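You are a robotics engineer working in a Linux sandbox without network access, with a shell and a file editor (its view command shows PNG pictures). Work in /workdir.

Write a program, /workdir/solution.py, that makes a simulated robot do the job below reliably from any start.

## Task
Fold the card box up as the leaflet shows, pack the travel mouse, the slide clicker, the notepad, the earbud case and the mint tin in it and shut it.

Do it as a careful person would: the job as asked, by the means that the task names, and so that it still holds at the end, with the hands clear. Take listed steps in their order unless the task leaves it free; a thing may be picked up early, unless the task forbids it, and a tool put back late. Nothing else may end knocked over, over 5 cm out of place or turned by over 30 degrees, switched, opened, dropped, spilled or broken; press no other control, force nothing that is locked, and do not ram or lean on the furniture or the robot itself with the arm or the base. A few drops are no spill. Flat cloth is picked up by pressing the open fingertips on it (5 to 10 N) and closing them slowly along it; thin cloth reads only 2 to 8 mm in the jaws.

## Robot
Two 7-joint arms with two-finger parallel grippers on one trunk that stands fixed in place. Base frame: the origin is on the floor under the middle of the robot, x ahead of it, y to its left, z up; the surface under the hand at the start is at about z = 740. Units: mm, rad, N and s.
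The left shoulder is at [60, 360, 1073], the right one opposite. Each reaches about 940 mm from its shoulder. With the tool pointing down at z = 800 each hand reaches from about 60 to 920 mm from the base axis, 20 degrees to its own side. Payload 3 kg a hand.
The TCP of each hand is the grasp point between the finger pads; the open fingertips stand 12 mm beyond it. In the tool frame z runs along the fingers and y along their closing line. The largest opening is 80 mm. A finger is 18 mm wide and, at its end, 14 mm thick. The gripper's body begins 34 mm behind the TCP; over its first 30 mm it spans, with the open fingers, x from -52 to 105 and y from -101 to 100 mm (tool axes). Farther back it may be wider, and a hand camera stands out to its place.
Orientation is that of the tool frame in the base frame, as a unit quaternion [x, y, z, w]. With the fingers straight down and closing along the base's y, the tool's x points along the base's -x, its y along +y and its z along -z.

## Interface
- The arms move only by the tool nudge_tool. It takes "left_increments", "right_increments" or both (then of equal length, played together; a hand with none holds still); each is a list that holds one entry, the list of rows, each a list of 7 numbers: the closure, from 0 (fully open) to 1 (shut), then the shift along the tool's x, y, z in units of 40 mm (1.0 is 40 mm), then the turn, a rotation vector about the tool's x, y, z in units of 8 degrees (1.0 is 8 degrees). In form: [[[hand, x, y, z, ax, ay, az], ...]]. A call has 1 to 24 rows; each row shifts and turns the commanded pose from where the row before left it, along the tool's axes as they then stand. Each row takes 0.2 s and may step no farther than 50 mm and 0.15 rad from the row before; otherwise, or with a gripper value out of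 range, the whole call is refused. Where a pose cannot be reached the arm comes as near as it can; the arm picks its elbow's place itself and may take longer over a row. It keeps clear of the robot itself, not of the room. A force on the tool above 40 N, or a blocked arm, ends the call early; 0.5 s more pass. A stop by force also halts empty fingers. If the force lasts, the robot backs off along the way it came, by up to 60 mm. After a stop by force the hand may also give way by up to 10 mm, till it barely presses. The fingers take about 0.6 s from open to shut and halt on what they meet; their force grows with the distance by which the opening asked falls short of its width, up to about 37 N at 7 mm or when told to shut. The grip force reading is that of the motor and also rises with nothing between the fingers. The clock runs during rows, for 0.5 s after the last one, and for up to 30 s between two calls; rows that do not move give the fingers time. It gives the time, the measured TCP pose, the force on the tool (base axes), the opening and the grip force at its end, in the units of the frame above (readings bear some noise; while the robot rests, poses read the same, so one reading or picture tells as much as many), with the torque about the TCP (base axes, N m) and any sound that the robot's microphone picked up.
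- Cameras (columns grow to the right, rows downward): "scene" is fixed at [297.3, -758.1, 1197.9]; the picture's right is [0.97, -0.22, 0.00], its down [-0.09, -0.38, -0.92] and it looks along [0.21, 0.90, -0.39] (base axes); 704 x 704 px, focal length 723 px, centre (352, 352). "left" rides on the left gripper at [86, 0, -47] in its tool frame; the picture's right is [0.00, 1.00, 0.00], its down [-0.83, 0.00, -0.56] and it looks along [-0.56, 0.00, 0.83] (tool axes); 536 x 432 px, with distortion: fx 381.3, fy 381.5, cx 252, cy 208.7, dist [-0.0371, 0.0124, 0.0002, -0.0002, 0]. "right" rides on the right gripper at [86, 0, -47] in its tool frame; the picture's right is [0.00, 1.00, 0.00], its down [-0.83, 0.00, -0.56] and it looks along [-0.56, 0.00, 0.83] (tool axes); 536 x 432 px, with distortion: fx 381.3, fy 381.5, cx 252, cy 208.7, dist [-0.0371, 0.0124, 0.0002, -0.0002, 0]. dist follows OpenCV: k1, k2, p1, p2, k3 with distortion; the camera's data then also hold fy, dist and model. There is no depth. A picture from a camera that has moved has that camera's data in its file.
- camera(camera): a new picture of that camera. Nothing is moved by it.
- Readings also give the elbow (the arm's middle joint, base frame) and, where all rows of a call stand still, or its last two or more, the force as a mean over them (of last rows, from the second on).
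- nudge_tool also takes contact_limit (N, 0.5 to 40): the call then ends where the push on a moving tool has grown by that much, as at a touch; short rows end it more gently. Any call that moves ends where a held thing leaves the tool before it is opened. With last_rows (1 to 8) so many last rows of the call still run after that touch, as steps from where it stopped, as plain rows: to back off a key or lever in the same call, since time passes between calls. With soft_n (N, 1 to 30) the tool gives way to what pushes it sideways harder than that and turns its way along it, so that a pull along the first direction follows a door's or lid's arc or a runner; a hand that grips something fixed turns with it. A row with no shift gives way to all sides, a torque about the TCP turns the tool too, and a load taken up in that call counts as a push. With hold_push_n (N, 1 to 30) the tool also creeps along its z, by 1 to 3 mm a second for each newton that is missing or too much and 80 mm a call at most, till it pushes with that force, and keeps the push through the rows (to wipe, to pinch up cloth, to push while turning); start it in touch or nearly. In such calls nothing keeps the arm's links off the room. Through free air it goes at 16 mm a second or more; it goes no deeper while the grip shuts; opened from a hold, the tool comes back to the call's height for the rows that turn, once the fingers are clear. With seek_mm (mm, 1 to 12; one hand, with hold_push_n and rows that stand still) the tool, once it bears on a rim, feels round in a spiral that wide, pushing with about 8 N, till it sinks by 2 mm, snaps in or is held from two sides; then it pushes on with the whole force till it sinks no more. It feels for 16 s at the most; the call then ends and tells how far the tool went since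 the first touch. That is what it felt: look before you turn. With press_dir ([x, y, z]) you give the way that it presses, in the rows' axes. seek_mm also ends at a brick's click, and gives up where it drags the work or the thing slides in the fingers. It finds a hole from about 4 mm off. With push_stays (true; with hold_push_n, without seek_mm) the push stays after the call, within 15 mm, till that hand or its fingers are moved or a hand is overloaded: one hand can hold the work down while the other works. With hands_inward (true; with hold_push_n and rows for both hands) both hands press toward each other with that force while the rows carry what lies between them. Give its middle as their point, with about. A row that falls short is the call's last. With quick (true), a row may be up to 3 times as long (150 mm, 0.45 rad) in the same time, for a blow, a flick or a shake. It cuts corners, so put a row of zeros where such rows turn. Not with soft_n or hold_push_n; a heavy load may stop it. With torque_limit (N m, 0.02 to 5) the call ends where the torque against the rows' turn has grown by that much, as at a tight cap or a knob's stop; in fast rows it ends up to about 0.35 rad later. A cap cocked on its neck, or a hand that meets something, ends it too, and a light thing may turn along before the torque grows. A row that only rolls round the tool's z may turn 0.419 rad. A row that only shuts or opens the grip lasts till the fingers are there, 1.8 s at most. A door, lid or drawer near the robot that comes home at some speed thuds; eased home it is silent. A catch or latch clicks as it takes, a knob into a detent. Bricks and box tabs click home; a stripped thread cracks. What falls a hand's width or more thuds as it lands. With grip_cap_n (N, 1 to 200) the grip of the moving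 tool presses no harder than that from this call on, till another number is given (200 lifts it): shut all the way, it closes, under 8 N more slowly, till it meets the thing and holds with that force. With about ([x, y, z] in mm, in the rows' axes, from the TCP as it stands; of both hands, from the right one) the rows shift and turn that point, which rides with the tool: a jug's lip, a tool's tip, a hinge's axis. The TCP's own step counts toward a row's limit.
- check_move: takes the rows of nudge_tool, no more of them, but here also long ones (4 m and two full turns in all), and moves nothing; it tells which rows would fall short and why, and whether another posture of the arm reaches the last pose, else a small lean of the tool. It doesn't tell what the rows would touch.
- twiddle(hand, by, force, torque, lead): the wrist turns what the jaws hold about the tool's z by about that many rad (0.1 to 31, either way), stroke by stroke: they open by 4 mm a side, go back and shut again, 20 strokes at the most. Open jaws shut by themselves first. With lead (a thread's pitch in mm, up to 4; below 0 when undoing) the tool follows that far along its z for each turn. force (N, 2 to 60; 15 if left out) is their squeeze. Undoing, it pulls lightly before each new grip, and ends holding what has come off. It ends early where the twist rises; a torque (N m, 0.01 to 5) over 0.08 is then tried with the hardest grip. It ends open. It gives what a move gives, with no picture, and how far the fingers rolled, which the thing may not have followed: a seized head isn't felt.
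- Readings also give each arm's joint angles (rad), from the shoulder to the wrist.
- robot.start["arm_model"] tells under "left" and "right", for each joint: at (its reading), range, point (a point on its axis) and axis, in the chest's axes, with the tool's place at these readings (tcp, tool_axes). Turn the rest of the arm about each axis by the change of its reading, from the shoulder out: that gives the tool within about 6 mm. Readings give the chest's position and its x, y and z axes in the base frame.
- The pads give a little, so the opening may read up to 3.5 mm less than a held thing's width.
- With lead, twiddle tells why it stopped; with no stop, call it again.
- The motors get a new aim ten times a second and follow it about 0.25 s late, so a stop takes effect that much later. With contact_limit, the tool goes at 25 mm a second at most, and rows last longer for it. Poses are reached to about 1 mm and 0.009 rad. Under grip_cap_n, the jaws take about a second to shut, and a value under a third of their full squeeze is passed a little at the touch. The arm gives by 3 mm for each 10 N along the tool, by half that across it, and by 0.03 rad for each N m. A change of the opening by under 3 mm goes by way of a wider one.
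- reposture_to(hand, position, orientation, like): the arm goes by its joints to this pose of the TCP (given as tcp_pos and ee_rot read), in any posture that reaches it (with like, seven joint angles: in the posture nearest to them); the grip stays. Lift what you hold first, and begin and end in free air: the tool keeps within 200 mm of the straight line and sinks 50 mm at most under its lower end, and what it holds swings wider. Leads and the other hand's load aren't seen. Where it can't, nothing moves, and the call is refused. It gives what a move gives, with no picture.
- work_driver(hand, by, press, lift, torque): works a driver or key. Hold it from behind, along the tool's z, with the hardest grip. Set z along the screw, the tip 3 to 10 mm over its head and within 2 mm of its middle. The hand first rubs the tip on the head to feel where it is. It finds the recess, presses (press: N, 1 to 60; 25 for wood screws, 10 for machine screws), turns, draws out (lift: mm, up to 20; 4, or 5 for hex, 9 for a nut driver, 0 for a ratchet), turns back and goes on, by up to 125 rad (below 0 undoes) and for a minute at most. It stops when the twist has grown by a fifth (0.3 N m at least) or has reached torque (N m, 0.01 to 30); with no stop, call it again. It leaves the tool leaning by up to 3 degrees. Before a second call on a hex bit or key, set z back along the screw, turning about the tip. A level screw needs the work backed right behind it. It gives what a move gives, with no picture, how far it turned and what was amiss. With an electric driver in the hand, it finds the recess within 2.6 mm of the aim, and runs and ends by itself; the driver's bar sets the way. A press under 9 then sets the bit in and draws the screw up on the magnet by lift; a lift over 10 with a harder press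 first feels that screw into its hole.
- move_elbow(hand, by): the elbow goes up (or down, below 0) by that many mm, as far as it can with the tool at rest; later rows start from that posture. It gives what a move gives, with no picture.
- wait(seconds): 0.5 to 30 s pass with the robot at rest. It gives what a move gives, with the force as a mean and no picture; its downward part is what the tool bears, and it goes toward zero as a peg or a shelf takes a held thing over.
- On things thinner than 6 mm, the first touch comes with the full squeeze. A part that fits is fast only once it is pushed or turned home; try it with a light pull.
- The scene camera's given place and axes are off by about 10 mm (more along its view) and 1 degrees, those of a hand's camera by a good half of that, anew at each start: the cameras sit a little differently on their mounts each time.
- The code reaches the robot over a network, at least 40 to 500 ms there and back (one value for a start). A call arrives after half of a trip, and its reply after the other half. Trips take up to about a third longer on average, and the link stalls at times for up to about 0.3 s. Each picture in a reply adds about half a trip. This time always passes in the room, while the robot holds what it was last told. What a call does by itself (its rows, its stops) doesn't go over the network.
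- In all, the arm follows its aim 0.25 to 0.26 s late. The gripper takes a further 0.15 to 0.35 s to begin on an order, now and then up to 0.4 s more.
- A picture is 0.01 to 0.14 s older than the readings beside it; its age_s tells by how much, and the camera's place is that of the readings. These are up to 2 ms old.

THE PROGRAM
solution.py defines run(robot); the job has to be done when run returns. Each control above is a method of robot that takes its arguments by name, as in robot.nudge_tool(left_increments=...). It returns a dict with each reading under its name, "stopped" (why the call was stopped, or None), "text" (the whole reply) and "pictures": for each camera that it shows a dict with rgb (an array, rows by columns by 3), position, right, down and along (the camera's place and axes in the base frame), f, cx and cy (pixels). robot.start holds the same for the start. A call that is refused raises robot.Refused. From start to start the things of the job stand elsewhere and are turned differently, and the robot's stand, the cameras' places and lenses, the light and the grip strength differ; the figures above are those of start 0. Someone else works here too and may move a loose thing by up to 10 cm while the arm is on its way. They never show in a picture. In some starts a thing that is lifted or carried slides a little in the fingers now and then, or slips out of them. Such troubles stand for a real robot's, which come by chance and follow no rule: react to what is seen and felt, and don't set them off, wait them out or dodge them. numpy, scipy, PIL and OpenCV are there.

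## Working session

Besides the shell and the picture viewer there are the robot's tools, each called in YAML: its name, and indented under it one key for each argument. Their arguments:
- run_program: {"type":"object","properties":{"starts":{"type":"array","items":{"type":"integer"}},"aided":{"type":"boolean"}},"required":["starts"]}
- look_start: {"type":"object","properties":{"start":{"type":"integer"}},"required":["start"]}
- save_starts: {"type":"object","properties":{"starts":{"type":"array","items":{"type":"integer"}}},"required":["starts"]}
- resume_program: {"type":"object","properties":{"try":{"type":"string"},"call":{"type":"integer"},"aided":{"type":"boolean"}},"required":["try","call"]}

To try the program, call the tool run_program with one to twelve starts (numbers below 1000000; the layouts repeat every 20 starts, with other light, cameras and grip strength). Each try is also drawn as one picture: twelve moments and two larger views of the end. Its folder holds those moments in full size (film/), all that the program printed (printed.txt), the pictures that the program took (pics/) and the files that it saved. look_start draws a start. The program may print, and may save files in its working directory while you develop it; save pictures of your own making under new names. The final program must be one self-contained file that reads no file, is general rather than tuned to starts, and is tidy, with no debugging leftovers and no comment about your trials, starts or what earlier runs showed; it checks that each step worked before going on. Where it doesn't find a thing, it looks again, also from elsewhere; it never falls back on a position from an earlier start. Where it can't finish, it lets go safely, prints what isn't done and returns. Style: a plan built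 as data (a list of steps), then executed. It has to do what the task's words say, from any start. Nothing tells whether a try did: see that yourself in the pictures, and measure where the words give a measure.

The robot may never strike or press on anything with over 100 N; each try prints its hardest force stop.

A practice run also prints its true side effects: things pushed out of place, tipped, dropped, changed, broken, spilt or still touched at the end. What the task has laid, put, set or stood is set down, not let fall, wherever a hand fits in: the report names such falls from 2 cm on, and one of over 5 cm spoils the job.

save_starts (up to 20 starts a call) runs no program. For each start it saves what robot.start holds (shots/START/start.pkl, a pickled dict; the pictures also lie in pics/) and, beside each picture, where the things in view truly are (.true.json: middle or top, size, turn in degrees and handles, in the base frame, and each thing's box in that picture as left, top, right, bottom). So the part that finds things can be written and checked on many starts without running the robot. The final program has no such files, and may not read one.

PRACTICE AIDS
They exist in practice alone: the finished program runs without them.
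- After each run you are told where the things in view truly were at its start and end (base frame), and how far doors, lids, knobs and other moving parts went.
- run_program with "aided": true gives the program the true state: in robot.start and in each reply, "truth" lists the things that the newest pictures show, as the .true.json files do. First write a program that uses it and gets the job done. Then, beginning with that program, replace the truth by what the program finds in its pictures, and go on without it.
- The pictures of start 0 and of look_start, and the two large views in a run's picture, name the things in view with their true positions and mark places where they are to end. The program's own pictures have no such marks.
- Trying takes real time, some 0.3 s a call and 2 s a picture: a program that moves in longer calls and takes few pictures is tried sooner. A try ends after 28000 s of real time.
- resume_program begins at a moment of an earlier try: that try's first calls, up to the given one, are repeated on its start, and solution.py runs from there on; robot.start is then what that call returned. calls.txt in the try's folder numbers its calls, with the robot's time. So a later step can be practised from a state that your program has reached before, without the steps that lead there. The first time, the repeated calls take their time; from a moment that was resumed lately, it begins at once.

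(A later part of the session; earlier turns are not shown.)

View /workdir/pics/ends_108.png

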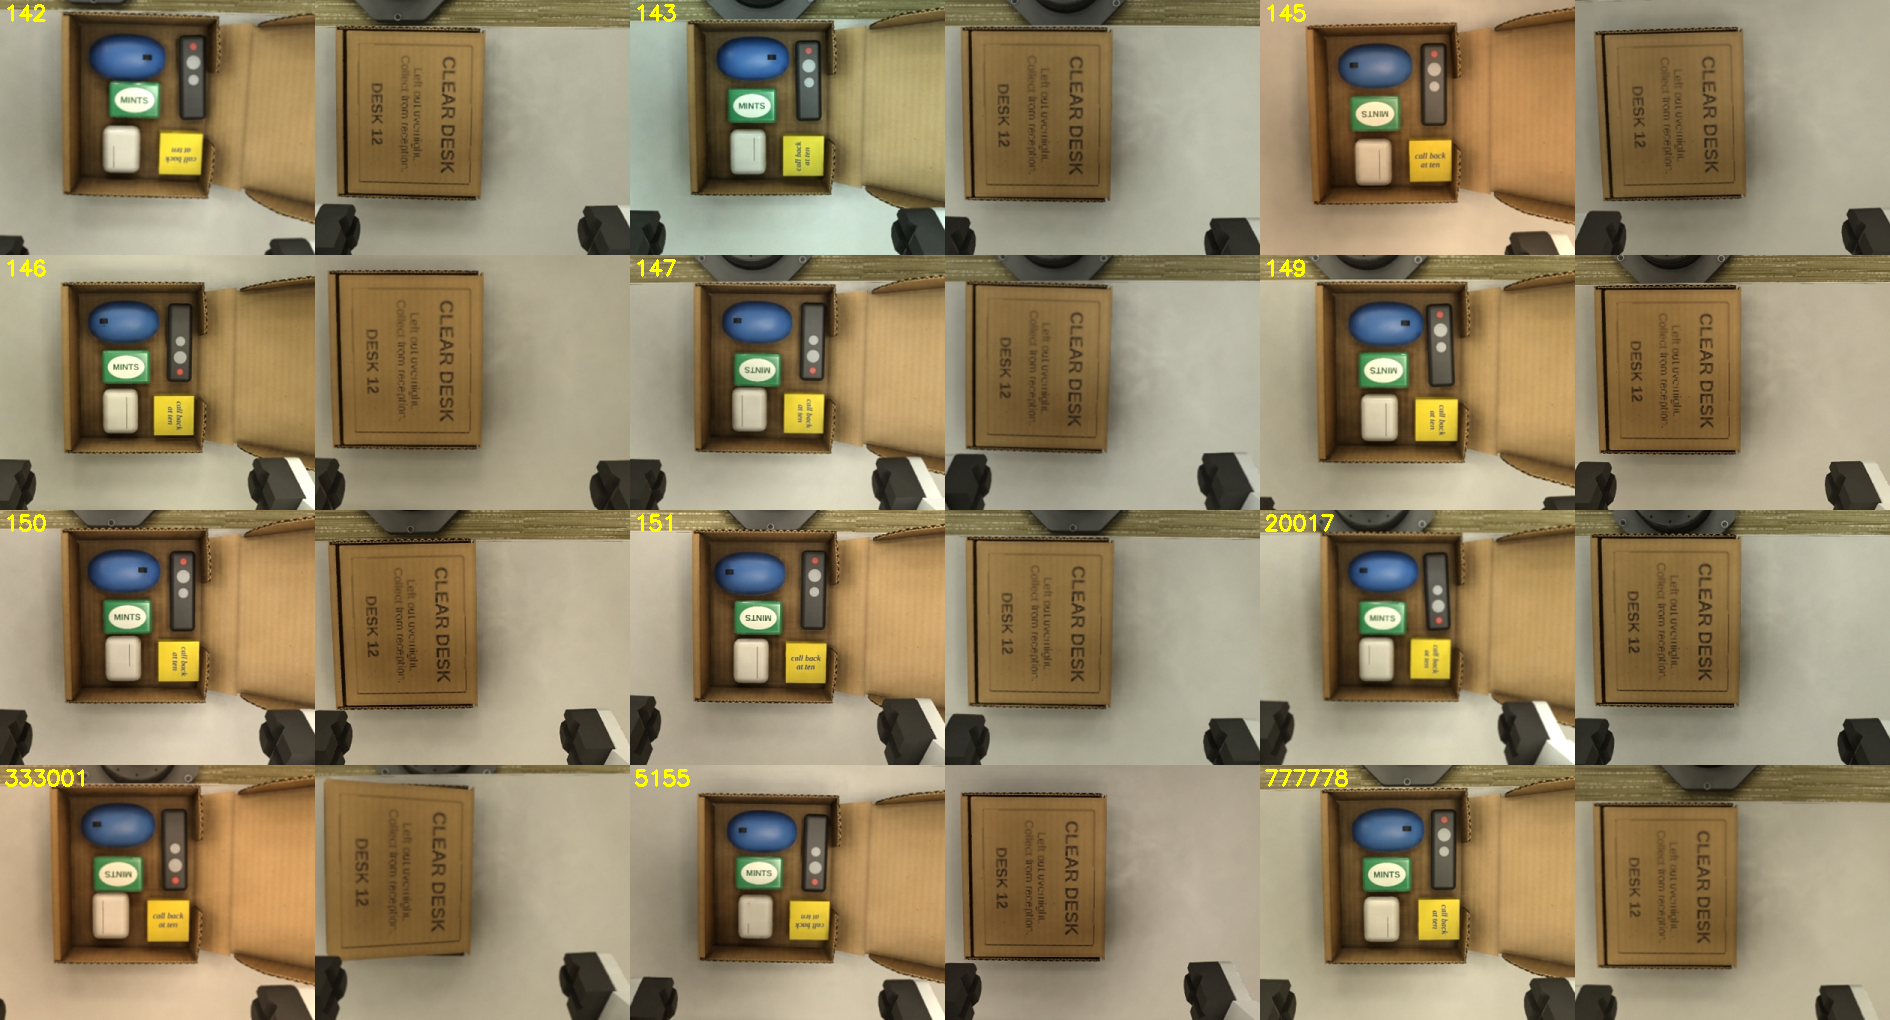

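View /workdir/runs/108_start333001/film.png

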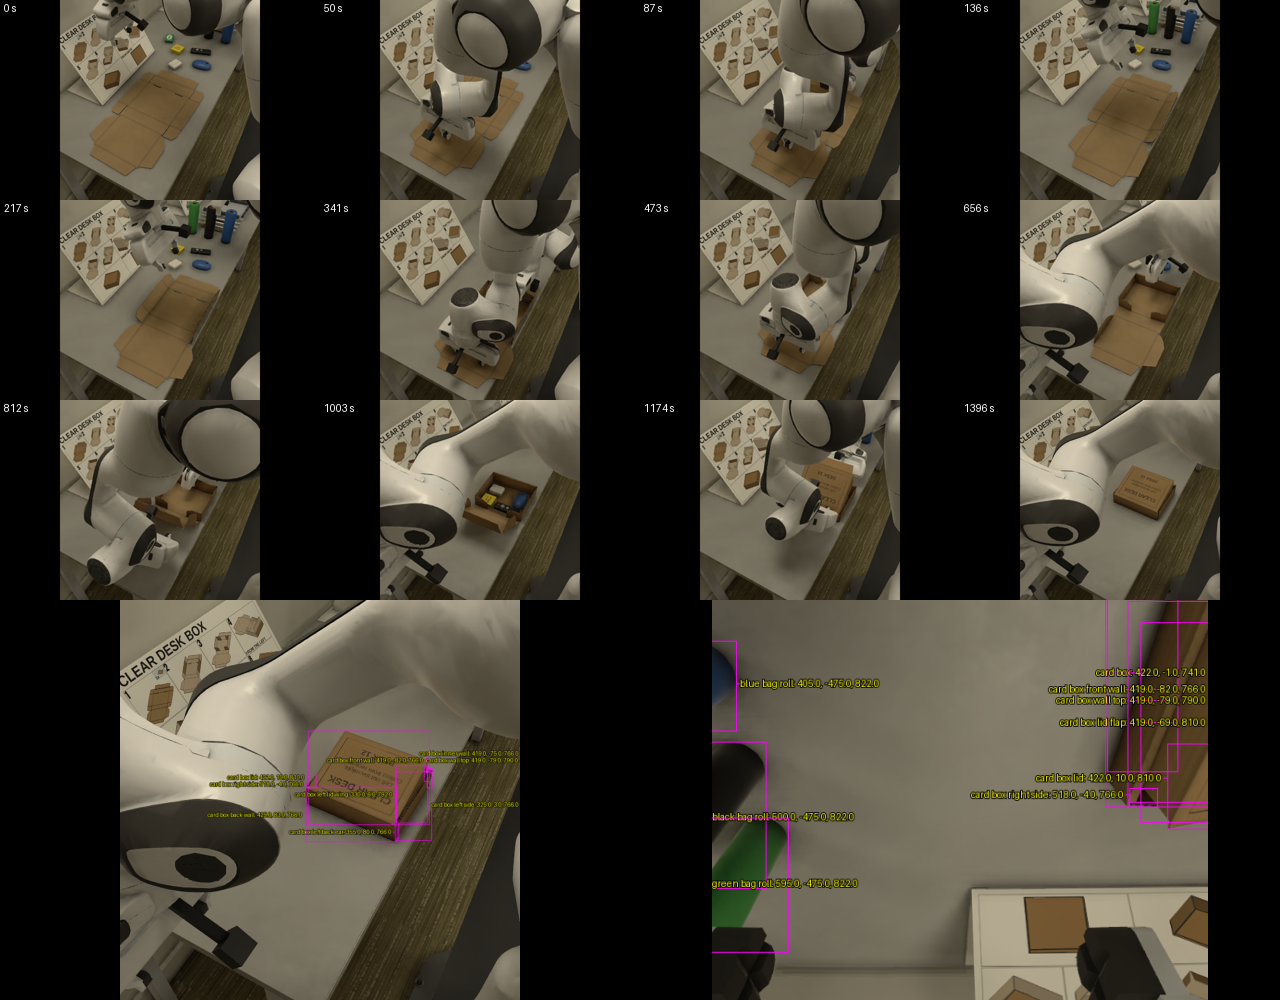

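```bash
cd /workdir && for f in $(grep -l "crease(" runs/0[789]*/dev.txt); do echo "$f $(grep -c 'crease(' $f) $(grep -A400 '^22 shut' $f | grep -o ' l=[0-9]* ([0-9]*)' | tr '\n' ' ')"; done | tail -50
```

```text
runs/075_start15/dev.txt 36  l=91 (93)  l=97 (94) 
runs/079_start15/dev.txt 59  l=51 (52)  l=51 (52)  l=81 (91)  l=95 (91)  l=82 (92)  l=93 (92) 
runs/080_start21/dev.txt 27  l=90 (91)  l=93 (91)  l=88 (93)  l=83 (93)  l=89 (93)  l=80 (93)  l=69 (93)  l=77 (93)  l=70 (93)  l=76 (93)  l=70 (93)  l=74 (93)  l=70 (93)  l=76 (93)  l=70 (94)  l=77 (94)  l=70 (94)  l=77 (94)  l=70 (95)  l=77 (95) 
runs/080_start25/dev.txt 21  l=90 (82)  l=85 (82)  l=76 (82)  l=80 (93)  l=96 (93) 
runs/080_start29/dev.txt 25  l=90 (91)  l=95 (91)  l=88 (92)  l=83 (92)  l=89 (92)  l=83 (92)  l=89 (93)  l=82 (93)  l=89 (93)  l=81 (93)  l=89 (95)  l=84 (95)  l=89 (95)  l=97 (95) 
runs/080_start30/dev.txt 22  l=80 (91)  l=94 (91)  l=80 (92)  l=92 (92) 
runs/080_start31/dev.txt 22  l=90 (90)  l=94 (90)  l=88 (92)  l=85 (92) 
runs/080_start33/dev.txt 49  l=89 (90)  l=92 (90)  l=87 (93)  l=84 (93)  l=89 (93)  l=79 (93)  l=70 (93)  l=78 (93)  l=70 (93)  l=74 (93)  l=89 (92)  l=93 (92)  l=88 (94)  l=80 (94)  l=89 (94)  l=80 (94)  l=70 (94)  l=75 (94)  l=70 (94)  l=75 (94)  l=70 (95)  l=76 (95) 
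runs/080_start34/dev.txt 22  l=90 (91)  l=95 (91)  l=88 (93)  l=85 (93) 
runs/080_start39/dev.txt 22  l=74 (91)  l=93 (91)  l=82 (92)  l=93 (92) 
runs/080_start42/dev.txt 22  l=82 (90)  l=94 (90)  l=80 (92)  l=99 (92) 
runs/080_start52/dev.txt 22  l=90 (91)  l=93 (91)  l=81 (92)  l=96 (92) 
runs/081_start27/dev.txt 1  l=54 (54)  l=54 (54)  l=90 (91)  l=90 (93) 
runs/081_start49/dev.txt 1  l=46 (43)  l=89 (91)  l=89 (92) 
runs/082_start47/dev.txt 1  l=54 (54)  l=54 (54)  l=90 (91)  l=90 (92) 
runs/082_start56/dev.txt 2  l=57 (54)  l=57 (54)  l=56 (54)  l=57 (54)  l=89 (91)  l=89 (93) 
```

```bash
cd /workdir && grep -A75 '^22 shut' runs/079_start15/dev.txt | grep -v pin | sed -e 's/shut_lid://' -e 's/^ *//' | cut -c1-165 | head -42; echo; grep -A26 '^22 shut' runs/080_start25/dev.txt | sed -e 's/shut_lid://' -e 's/^ *//' | cut -c1-165 | tail -21; ls runs/081_start41
```

```text
22 shut the lid call 504 t=1051 box [400  70   0]
see#0  0.98 0.62 0.98 0.18 0.50 0.77 0.77 moved [1 0 0] bw=35 (38) | FW90 wt82 iw98 bw38 lf48 ns89 nfe90 nbe85 nw90 fs89 ffe90 fbe85 fw91
. 510 swing_lid:1319 s143 crease(242,123) tip(245,164) box 1,1,1,0,0  L(2,362,96 F-0,0,0 g80)
. 511 swing_lid:1320 s143 crease(242,123) tip(245,164) box 1,1,1,0,0  L(1,362,96 F-0,0,0 g80) R(1,-130,43 F0,-0,1 g80)
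. 512 swing_lid:1321 s143 crease(242,123) tip(245,164) box 1,1,1,0,0  L(1,362,96 F-0,-1,0 g80) R(0,-98,42 F1,-0,-0 g80)
. 513 swing_lid:1323 s143 crease(242,123) tip(245,164) box 1,2,1,0,0  L(-0,263,77 F0,1,-0 g80) R(-1,-97,42 F0,-0,1 g80)
. 515 swing_lid:1325 s49 crease(-18,166) tip(-59,167) box -0,1,1,0,0 bw90 l40 L(-0,47,113 F0,1,3 g80) R(-0,-97,42 F1,0,0 g80)
. 516 swing_lid:1326 s42 crease(-32,153) tip(-73,149) box -0,1,1,0,0 l47 nbe90 L(-0,52,96 F1,2,5 g80) R(-1,-98,42 F0,-0,0 g80)
. 517 swing_lid:1331 s38 crease(-39,144) tip(-80,137) box -0,1,1,0,0 l52 fbe90 L(1,64,82 F-1,1,4 g80) R(-1,-97,42 F1,0,0 g80)
. 518 swing_lid:1332 s22 crease(-61,107) tip(-98,89) box -0,1,1,0,0 l68 L(1,57,75 F0,-0,27 g80) R(-1,-98,42 F-0,1,-0 g80)
. 519 1340 s22 crease(-61,108) tip(-98,90) box -0,1,1,0,0  L(1,57,75 F0,-1,25 g80) R(-0,-112,125 F-0,1,-1 g80)
. 520 1342 s22 crease(-61,108) tip(-98,90) box -0,1,1,0,0  L(1,57,75 F-1,0,24 g80) R(0,-114,112 F0,0,-0 g80)
. 521 1342 s22 crease(-61,107) tip(-98,89) box -0,1,1,0,0  L(1,57,75 F0,0,24 g80) R(-0,-109,98 F0,-1,-0 g80)
. 522 1342 s22 crease(-60,108) tip(-92,82) box -0,1,1,0,0 lf62 L(1,57,75 F-0,0,24 g80) R(-0,-102,89 F1,-1,-0 g80)
. 523 1342 s22 crease(-60,108) tip(-86,76) box -0,1,1,0,0 lf74 L(1,58,75 F-0,1,23 g80) R(-1,-96,84 F0,-1,-1 g80)
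. 524 1342 s21 crease(-62,105) tip(-87,72) box -0,1,1,0,0  L(1,57,74 F4,1,25 g79) R(-1,-96,81 F-1,-2,0 g80)
. 525 1342 s21 crease(-61,105) tip(-86,72) box -0,1,1,0,0  L(0,57,74 F2,2,24 g79) R(-1,-95,81 F-0,-2,-0 g80)
. 526 1342 s18 crease(-64,97) tip(-88,64) box -0,1,1,0,0 l72 lf72 L(1,56,73 F-0,0,25 g79) R(-1,-94,78 F0,-1,0 g80)
. 527 1342 s14 crease(-66,89) tip(-90,55) box -0,1,1,0,0 l76 lf69 L(1,55,71 F2,3,25 g79) R(-1,-92,74 F0,-2,-0 g80)
. 528 1342 s13 crease(-67,84) tip(-91,50) box -0,1,1,0,0 l78 L(1,54,70 F1,4,26 g79) R(-0,-91,72 F-0,-4,0 g80)
. 529 1343 s12 crease(-68,82) tip(-101,58) box -0,1,1,0,0 lf49 L(0,53,70 F2,0,26 g79) R(-1,-120,70 F-1,0,1 g80)
. 530 1344 s12 crease(-68,82) tip(-101,57) box -0,1,1,0,0  L(0,53,70 F0,0,23 g79) R(1,-169,100 F1,0,-1 g80)
. 531 1346 s8 crease(-70,73) tip(-101,46) box -0,1,1,0,0 l81 L(1,52,68 F-0,1,24 g80) R(1,-169,100 F0,-1,-0 g80)
. 532 1346 s4 crease(-71,62) tip(-103,36) box -0,1,1,0,0 l85 lf44 L(1,51,66 F-2,1,22 g80) R(1,-169,100 F1,0,0 g80)
. 533 1346 s3 crease(-72,59) tip(-108,40) box -0,1,1,0,0 lf30 L(1,50,66 F-2,5,23 g80) R(1,-169,100 F-1,0,1 g80)
. 535 1348 s10 crease(-69,78) tip(-105,59) box -0,0,1,0,0 wt80 l80 lf38 L(0,50,74 F-1,0,1 g80) R(1,-169,100 F-1,-1,-0 g80)
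see#1  0.52 0.45 0.53 0.95 0.95 0.68 0.52 moved [-1  1  0] l=51 (52) | bw52 l52 nbe88 fbe86
HITCH 540 []
. 540  s76 crease(76,188) tip(43,213) box 0,-1,1,1,0 
shut the lid: the lid stands at only 51 degrees
see#2  0.95 0.47 0.53 0.95 0.95 0.68 0.52 moved [0 0 0] l=51 (52) | 
22 shut the lid call 545 t=1129 box [399  71  -1]
see#3  0.96 0.45 0.53 0.96 0.96 0.69 0.52 moved [0 0 0] bw=52 (52) | 
. 549 swing_lid:1319 s76 crease(76,188) tip(43,213) box 1,-1,1,1,0 nbe86 L(-2,360,97 F-0,-0,1 g80)
. 550 swing_lid:1320 s76 crease(76,188) tip(43,213) box 1,-1,1,1,0  L(-2,360,97 F-0,0,0 g80) R(1,-132,42 F0,0,-0 g80)
. 551 swing_lid:1321 s77 crease(77,188) tip(44,213) box 1,0,1,-0,0  L(-2,360,97 F0,-0,-0 g80) R(1,-99,44 F0,-0,-0 g80)
. 552 swing_lid:1328 s77 crease(77,188) tip(45,214) box 1,0,1,-0,0  L(2,201,46 F-0,0,0 g80) R(1,-99,44 F-0,1,-1 g80)
. 553 swing_lid:1329 s42 crease(-29,153) tip(-70,155) box 1,0,1,-0,0 bw86 nbe89 fbe89 L(2,95,59 F0,0,2 g80) R(1,-99,44 F-1,0,1 g80)
. 554 swing_lid:1330 s36 crease(-43,140) tip(-84,137) box 1,-1,1,-0,0 iw99 bw90 l54 L(2,77,71 F-2,3,1 g80) R(1,-99,44 F2,-3,-1 g80)
. 555 swing_lid:1331 s35 crease(-45,137) tip(-86,134) box 2,-1,1,-0,0  L(2,65,79 F-2,2,3 g80) R(2,-99,44 F2,-2,0 g80)
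. 556 swing_lid:1332 s19 crease(-63,101) tip(-102,87) box 2,-1,1,-0,0 l70 L(3,58,73 F-0,3,31 g79) R(1,-99,44 F2,-2,1 g80)
. 557 1340 s19 crease(-63,101) tip(-102,87) box 2,-1,1,-0,0  L(2,58,73 F-1,1,31 g79) R(-2,-113,127 F0,-0,0 g80)

. 535 swing_lid:1326 s42 crease(-32,154) tip(-72,150) box 0,-0,1,-0,0 bw90 l47 nbe90 fbe90 L(-1,53,95 F0,0,2 g80) R(1,-98,44 F-1,-1,0 g80)
. 536 swing_lid:1331 s38 crease(-39,145) tip(-79,138) box -2,1,1,-0,0 l51 L(-0,63,82 F0,2,4 g80) R(1,-98,43 F-0,-0,-1 g80)
. 537 swing_lid:1332 s21 crease(-61,106) tip(-98,87) box -2,-0,1,-0,0 l68 L(-0,57,74 F-1,2,27 g79) R(0,-98,44 F-1,-0,1 g80)
. 539 1342 s21 crease(-61,106) tip(-98,87) box -2,-0,1,-0,0  L(-0,57,74 F-1,2,28 g79) R(1,-116,112 F1,1,0 g80)
. 540 1342 s21 crease(-61,106) tip(-98,87) box -2,-0,1,-0,0  L(-0,56,74 F-1,2,27 g79) R(1,-111,99 F0,-0,0 g80)
. 541 1342 s21 crease(-61,106) tip(-93,80) box -2,-0,1,-0,0 lf60 L(0,56,74 F-0,2,28 g79) R(1,-104,89 F1,-1,1 g80)
. 542 1342 s21 crease(-61,106) tip(-85,72) box -2,-0,1,-0,0 lf76 L(0,57,74 F-2,2,27 g79) R(1,-96,82 F-1,-2,0 g80)
. 543 1342 s20 crease(-62,103) tip(-76,65) box -2,-0,1,-0,0 lf90 L(0,56,74 F-2,4,27 g79) R(1,-89,76 F2,-4,-0 g80)
. 544 1342 s21 crease(-61,104) tip(-71,65) box -2,-0,1,-0,0 l70 lf97 L(1,57,74 F-3,2,27 g79) R(1,-85,76 F1,-4,-0 g80)
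. 545 1342 s18 crease(-63,99) tip(-71,59) box -2,-0,1,-0,0 l72 L(1,56,73 F-2,3,30 g79) R(0,-85,73 F0,-4,-1 g80)
. 546 1342 s16 crease(-66,92) tip(-72,51) box -2,-0,1,-0,0 l74 L(1,55,72 F-2,4,30 g79) R(1,-86,71 F0,-4,-2 g80)
. 547 1342 s13 crease(-68,85) tip(-72,44) box -2,-0,1,-0,0 l76 L(1,53,71 F2,4,30 g79) R(1,-86,70 F0,-2,-1 g80)
. 548 1343 s12 crease(-68,83) tip(-72,42) box -2,-0,1,-0,0  L(1,53,70 F-0,2,29 g79) R(0,-117,70 F0,0,-0 g80)
. 550 1346 s11 crease(-69,80) tip(-72,39) box -2,-0,1,-0,0 l78 L(1,52,70 F2,5,29 g79) R(-0,-166,101 F-1,1,0 g80)
. 551 1346 s11 crease(-69,80) tip(-72,39) box -2,-1,1,-0,0  L(1,51,70 F-5,8,29 g79) R(-1,-166,101 F-0,0,-0 g80)
. 552 1346 s11 crease(-69,79) tip(-72,38) box -2,-1,1,-0,0  L(1,50,71 F-5,8,33 g79) R(-1,-166,101 F-1,-0,-0 g80)
. 554 1348 s11 crease(-67,80) tip(-72,39) box -3,-3,1,-1,0 bw89 l80 lf95 L(-1,49,75 F1,0,2 g80) R(-0,-166,101 F0,-0,-1 g80)
see#51 FAILED 0.93 0.52 0.58 0.44 0.45 0.59 0.93 0.93 0.52 0.58 0.45 0.42 0.59 0.93 moved [0 0 0] ERR [2.9 3.2 1.3] l=90 (82) | bw86 lf92
see#52  0.98 0.53 0.49 0.71 0.66 0.97 0.98 moved [-3 -1 -1] l=85 (82) | 
see#53  1.00 0.28 0.34 0.56 0.78 1.00 0.57 moved [0 0 0] ERR [0.5 2.2 0.8] l=76 (82) | 
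23 press the lid and the front home call 564 t=1137 box [396 154   0]
calls.txt
dev.txt
film
film.png
log.txt
pics
printed.txt
shots.pkl
solution.py
states.pkl
```

```bash
cd /workdir && cmp dev/final_108.py solution.py && echo same && wc -l solution.py && cat src/f_plan.py
```

```text
same
1948 solution.py


# ---------------------------------------------------------------- the plan

# A step is done when its action has run and its panel, if it names one, is seen folded beyond the least angle.
Step = namedtuple('Step', 'title action arguments panel least', defaults=((), None, None))
LID, FRONT, WALL_TOP = (245,), (-165,), (-78.5, 52.5, 24)       # where a hand holds the box down
TRIES = 7

PLAN = [
    Step('look over the table', survey),
    Step('raise the near side', lift_near_side, (), 'near side', 30),
    Step('set the near side square', set_square, ('near side', 'right', LID), 'near side', 79),
    Step('raise the far side', lift_far_side, (), 'far side', 30),
    Step('set the far side square', set_square, ('far side', 'left', FRONT), 'far side', 79),
    Step('turn the far back ear in', turn_ear, ('far back ear', 'left', FRONT), 'far back ear', 70),
    Step('turn the far front ear in', turn_ear, ('far front ear', 'right', LID), 'far front ear', 70),
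    Step('turn the near front ear in', turn_ear, ('near front ear', 'right', LID), 'near front ear', 70),
    Step('turn the near back ear in', turn_ear, ('near back ear', 'left', FRONT), 'near back ear', 70),
    Step('raise the front wall', lift_front, (), 'front wall', 30),
    Step('roll the inner wall in', roll_front, (), 'front wall', 82),
    Step('raise the far wing', lift_lid_flap, ('far wing',), 'far wing', 30),
    Step('set the far wing square', set_square, ('far wing', 'left', WALL_TOP), 'far wing', 88),
    Step('raise the near wing', lift_lid_flap, ('near wing',), 'near wing', 30),
    Step('set the near wing square', set_square, ('near wing', 'left', WALL_TOP), 'near wing', 88),
    Step('raise the flap of the lid', lift_lid_flap, ('lid flap',), 'lid flap', 30),
    Step('raise the back wall', lift_back, (), 'back wall', 25),
    Step('pack the travel mouse', pack, ('travel mouse', (-35, -16), 90, (-22, 0))),
    Step('pack the slide clicker', pack, ('slide clicker', (-22, 56), 0, (-9, 0))),
    Step('pack the notepad', pack, ('notepad', (57, 0), 0, (0, 49))),
    Step('pack the earbud case', pack, ('earbud case', (55, -19), 0)),
    Step('pack the mint tin', pack, ('mint tin', (-1, -11), 0)),
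    Step('shut the lid', shut_lid, (), 'lid', 74),
    Step('press the lid and the front home', press_shut, (), 'lid', 85),
]


def clear_hands(job):
    """Set down whatever a hand holds, open it and take it away."""
    job.rig.wait(1)
    for arm in (job.right, job.left):
        arm.sync()
        if arm.aim.gap == 0 and arm.gap > 1.2:
            with suppress(Hitch):
                arm.shift(UP * min(job.table + GRIP_HEIGHT - 4 - arm.pos[2], 0), step=4, contact_limit=4)
            with suppress(Hitch):
                arm.grip(min(arm.gap + (8 if arm.gap > 20 else 30), OPEN), rest=1, grip_cap_n=200)
    for arm in (job.right, job.left):
        if arm.pos[2] < HIGH - 20:
            with suppress(Hitch):
                arm.shift(-arm.aim.R[:, 2] * 50, step=10)
    for arm in (job.right, job.left):
        with suppress(Hitch):
            job.park(arm)


def attempt(job, step):
    """Carry out a step and check it; raises Hitch if it has not worked."""
    step.action(job, *step.arguments)
    if step.panel:
        job.see_box(step.panel)
        if job.box[step.panel] < step.least:
            raise Hitch(f'the {step.panel} stands at only {job.box[step.panel]:.0f} degrees')


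def review(job, index):
    """Let go after a hitch, see how things stand, and tell which of the steps up to this one are not done."""
    clear_hands(job)
    step = PLAN[index]
    if index > 0:
        try:
            job.see_box(step.panel)
        except Hitch:                   # the front may have sprung open
            job.see_box('front wall')
            job.see_box(step.panel)
    seen = {step.panel, 'front wall'} - {None}
    fallen = [k for k, other in enumerate(PLAN[:index + 1]) if other.panel in seen and job.box[other.panel] < other.least]
    return fallen if step.panel else [*fallen, index]


def execute(job, first=0):
    """Work through the plan; returns the steps that are not done."""
    undone, hitches, failed = list(range(first, len(PLAN))), [0] * len(PLAN), False
    while undone and hitches[index := undone[0]] < TRIES:
        try:
            if failed:
                undone[:1], failed = review(job, index), False
            else:
                job.hitches = hitches[index]
                attempt(job, PLAN[index])
                undone.pop(0)
        except Exception as hitch:
            print(f'{PLAN[index].title}: {hitch}')
            hitches[index] += 1
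            failed = True
    return [PLAN[index] for index in undone]


def run(robot):
    job = Job(robot)
    undone = execute(job)
    clear_hands(job)
    print('Not done: ' + '; '.join(step.title for step in undone) if undone else 'The box is packed and shut.')
```

```bash
cd /workdir && grep -n "^def \|^class \|    def " src/*.py
```

```text
src/a_base.py:29:class Hitch(Exception):
src/a_base.py:33:class OutOfReach(Hitch):
src/a_base.py:39:def sind(a):
src/a_base.py:43:def cosd(a):
src/a_base.py:47:def vec(x, y, z=0.0):
src/a_base.py:51:def unit(v):
src/a_base.py:55:def turned(point, angle):
src/a_base.py:60:def wrap(angle, period=360.0):
src/a_base.py:64:def best_of(options, count=1):
src/a_base.py:69:def rot(axis, angle):
src/a_base.py:73:def rotvec(R):
src/a_base.py:77:def from_rotvec(v):
src/a_base.py:81:def tool(along, camera_side):
src/a_base.py:88:def downward(heading):
src/a_base.py:93:def viewpoint(eye, heading, tilt):
src/a_base.py:99:def hand_blocks(gap):
src/a_base.py:107:class Frame:
src/a_base.py:110:    def __init__(self, origin, axes):
src/a_base.py:113:    def point(self, p):
src/a_base.py:116:    def local(self, p):
src/a_base.py:119:    def pose(self, p, R, gap=None):
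src/a_base.py:122:    def local_pose(self, pose):
src/a_base.py:125:    def tipped(self, axis, pivot, angle):
src/a_base.py:132:class Rig:
src/a_base.py:135:    def __init__(self, robot):
src/a_base.py:139:    def call(self, control, **arguments):
src/a_base.py:148:    def wait(self, seconds):
src/a_base.py:151:    def play(self, ways, step=45.0, turn=8.0, rest=0, resumes=4, jams=0, laden=False, **options):
src/a_base.py:202:class Arm:
src/a_base.py:205:    def __init__(self, rig, side):
src/a_base.py:211:    def reading(self, name):
src/a_base.py:219:    def sync(self):
src/a_base.py:222:    def rows(self, track):
src/a_base.py:230:    def go(self, *way, **options):
src/a_base.py:233:    def shift(self, by, **options):
src/a_base.py:236:    def grip(self, gap, **options):
src/a_base.py:239:    def middle_heading(self, place):
src/a_base.py:244:    def twist(self, pose):
src/a_base.py:249:    def heading(self, pose):
src/a_base.py:255:    def route(self, goal, height):
src/a_base.py:268:    def travel(self, goal, height=HIGH):
src/a_base.py:279:    def reposture(self, pose, swung=False):
src/a_base.py:292:    def press(self, force, depth):
src/a_base.py:298:    def picture(self):
src/b_sight.py:5:def ramp(value, low, high):
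src/b_sight.py:9:def resample(loop, spacing):
src/b_sight.py:20:class Lens:
src/b_sight.py:23:    def __init__(self):
src/b_sight.py:27:    def learn_grey(self, rgb):
src/b_sight.py:38:class View:
src/b_sight.py:41:    def __init__(self, picture, lens, hand, other_hand):
src/b_sight.py:57:    def hide(self, corners):
src/b_sight.py:62:    def frame(self, mount=None):
src/b_sight.py:67:    def project(self, points, mount=None):
src/b_sight.py:79:    def onto(self, points, height):
src/b_sight.py:85:    def sample(image, uv):
src/b_sight.py:90:    def hue(self, name):
src/b_sight.py:106:    def plan(self, image, corner, cells, cell, height):
src/b_sight.py:121:class Shape:
src/b_sight.py:124:    def __init__(self, colour, state):
src/b_sight.py:128:    def frame(self):
src/b_sight.py:131:    def parts(self, state):
src/b_sight.py:134:    def faces(self, eye):
src/b_sight.py:138:    def rim(self, view):
src/b_sight.py:155:    def match(self, view, reach):
src/b_sight.py:174:    def place(self, state, part, local):
src/b_sight.py:179:    def fit(self, views, spread, reaches=(16, 10, 6, 4, 3), calibrate=False):
src/b_sight.py:191:        def misfit(values):
src/b_sight.py:218:    def search(self, view, radius, turns, cell, count=1):
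src/b_sight.py:248:class Solid(Shape):
src/b_sight.py:251:    def __init__(self, colour, extent, radii, table):
src/b_sight.py:261:    def tilt(self):
src/b_sight.py:265:    def parts(self, state):
src/b_sight.py:270:    def faces(self, eye):
src/b_sight.py:276:    def share(self, fit, views):
src/b_sight.py:281:    def settle(self, view):
src/b_sight.py:287:    def spot(self, view, centres, radius, allowed=lambda state: True):
src/b_sight.py:301:    def spot_tumbled(self, views, radius, allowed):
src/b_sight.py:321:def mirrored(half):
src/b_sight.py:325:def blank_panels():
src/b_sight.py:356:class Box(Shape):
src/b_sight.py:361:    def __init__(self, x, y, table):
src/b_sight.py:364:    def __getitem__(self, panel):
src/b_sight.py:367:    def __setitem__(self, panel, angle):
src/b_sight.py:370:    def parts(self, state):
src/b_sight.py:378:    def faces(self, eye):
src/b_sight.py:384:    def ear_angle(self, view, name):
src/b_sight.py:396:    def lid_angle(self, view):
src/b_sight.py:412:def along_lines(steps, slope):
src/b_sight.py:418:def table_maps(view, table):
src/b_sight.py:428:def ahead(image, cells):
src/b_sight.py:433:def find_table_edge(views, table):
src/b_sight.py:447:def find_leaflet(views, table, beyond):
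src/c_job.py:23:class Job:
src/c_job.py:26:    def __init__(self, robot):
src/c_job.py:37:    def other(self, arm):
src/c_job.py:40:    def park(self, arm):
src/c_job.py:49:    def view(self, arm):
src/c_job.py:53:    def view_from(self, arm, eye, heading=0, tilt=34):
src/c_job.py:59:    def view_down(self, eye):
src/c_job.py:65:    def fit_box(self, view, panel=None):
src/c_job.py:89:    def see_box(self, panel=None, arm=None):
src/c_job.py:106:    def is_in_box(self, place):
src/c_job.py:109:    def loose_things(self):
src/c_job.py:112:    def is_free(self, place):
src/c_job.py:118:    def could_rest(self, name):
src/c_job.py:124:    def see_things(self, wanted=None):
src/c_job.py:148:    def free_from(self):
src/c_job.py:152:    def station(self, out, clear, least_x=0.0):
src/c_job.py:157:    def is_at(self, station, within=6.0):
src/c_job.py:161:def find_rolls(job):
src/c_job.py:174:def survey(job):
src/d_fold.py:5:def fingertips(job, arm, Y, height):
src/d_fold.py:11:def held_down(job, arm, first_pose, Y, height=CARD, force=11):
src/d_fold.py:21:def pin(job, arm, Y, height=CARD, force=24):
src/d_fold.py:30:def carry(job, station, *arms):
src/d_fold.py:41:def tip(job, arm, axis, pivot, *angles):
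src/d_fold.py:49:def hold_wall(job, arm, name):
src/d_fold.py:61:def let_go(arm, gap=40.0):
src/d_fold.py:66:def bring(job, station, wall):
src/d_fold.py:76:def slide_blank(job):
src/d_fold.py:80:    def on_card(arm, height):
src/d_fold.py:106:def gauge_table(job, height):
src/d_fold.py:127:class Crease:
src/d_fold.py:130:    def __init__(self, frame, name):
src/d_fold.py:135:    def at(self, out, up, lean, gap=None):
src/d_fold.py:139:    def on(self, radius, angle, push=0):
src/d_fold.py:143:    def ledge(self, out, up, lean, gap):
src/d_fold.py:147:    def hook(self, arm, low, high, lean, gap):
src/d_fold.py:154:    def clasp(self, arm):
src/d_fold.py:159:    def seat(self, arm):
src/d_fold.py:166:def stand_flap(job, arm, name, lean, station=None):
src/d_fold.py:182:def lift_near_side(job):
src/d_fold.py:192:def lift_far_side(job):
src/d_fold.py:207:def make_room(job, name):
src/d_fold.py:213:def set_square(job, name, side, held_at):
src/d_fold.py:218:    def corner(out, up):
src/d_fold.py:221:    def against(angle, off=0):
src/d_fold.py:237:def turn_ear(job, name, side, held_at):
src/d_fold.py:242:    def held(angle, flip, gap=None, height=38):
src/d_fold.py:262:def inner_crease(wall, inner):
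src/d_fold.py:268:def lift_front(job):
src/d_fold.py:292:    def held(wall, inner, push=0):
src/d_fold.py:303:def turn_down(job, arm):
src/d_fold.py:308:    def rolling(wall, inner, lean, gap=None, off=0):
src/d_fold.py:316:    def raising(wall, lean, gap=OPEN, aside=0):
src/d_fold.py:340:def roll_front(job):
src/d_fold.py:369:def pitch(job, station, angle):
src/d_fold.py:379:def lift_lid_flap(job, name):
src/d_fold.py:395:def slanted(job, Y, height, tilt):
src/d_fold.py:401:def behind_lid(job, wall, lid, distance, tilt=60):
src/d_fold.py:410:def lift_back(job):
src/d_fold.py:426:def on_lid(job, slope, roll, push, distance=3):
src/d_fold.py:433:def on_flap(job, slope, angle, distance):
src/d_fold.py:441:def swing_lid(job):
src/d_fold.py:461:def shut_lid(job):
src/d_fold.py:465:    def bearing(slope, push=9):
src/d_fold.py:490:def press_shut(job):
src/e_pack.py:12:def aloft(job, pose):
src/e_pack.py:16:def footprint(solid, scale=1.0):
src/e_pack.py:22:def surroundings(job, name):
src/e_pack.py:33:def clearance(points, pose, blocks):
src/e_pack.py:41:def hand_room(arm, points, pose):
src/e_pack.py:45:def thing_room(points, solid, frame):
src/e_pack.py:51:def best_grasp(job, points, solid, frame):
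src/e_pack.py:63:def best_drag(job, name):
src/e_pack.py:90:def draw_clear(job, name):
src/e_pack.py:103:def see_thing(job, name, view):
src/e_pack.py:118:def pick_up(job, name):
src/e_pack.py:145:def check_grip(job, name):
src/e_pack.py:151:def take(job, name, *way, **options):
src/e_pack.py:158:def best_spot(job, name, hold, place, heading, push):
src/e_pack.py:171:def carry_low(job, name, goal):
src/e_pack.py:187:def lower(arm, pose):
src/e_pack.py:194:def leave(arm, gap):
src/e_pack.py:199:def see_all_round(job, name):
src/e_pack.py:211:def tumbled_grasp(job, name):
src/e_pack.py:230:def free_pose(job, name):
src/e_pack.py:245:def lift_out(job, name, grasp):
src/e_pack.py:261:def topple(job, name):
src/e_pack.py:283:def bring_to_rest(job, name):
src/e_pack.py:305:def look_into_box(job):
src/e_pack.py:310:def push_along(job, name, goal):
src/e_pack.py:329:def restow(job):
src/e_pack.py:339:def pack(job, name, place, heading, push=(0, 0)):
src/f_plan.py:38:def clear_hands(job):
src/f_plan.py:57:def attempt(job, step):
src/f_plan.py:66:def review(job, index):
src/f_plan.py:81:def execute(job, first=0):
src/f_plan.py:99:def run(robot):
```

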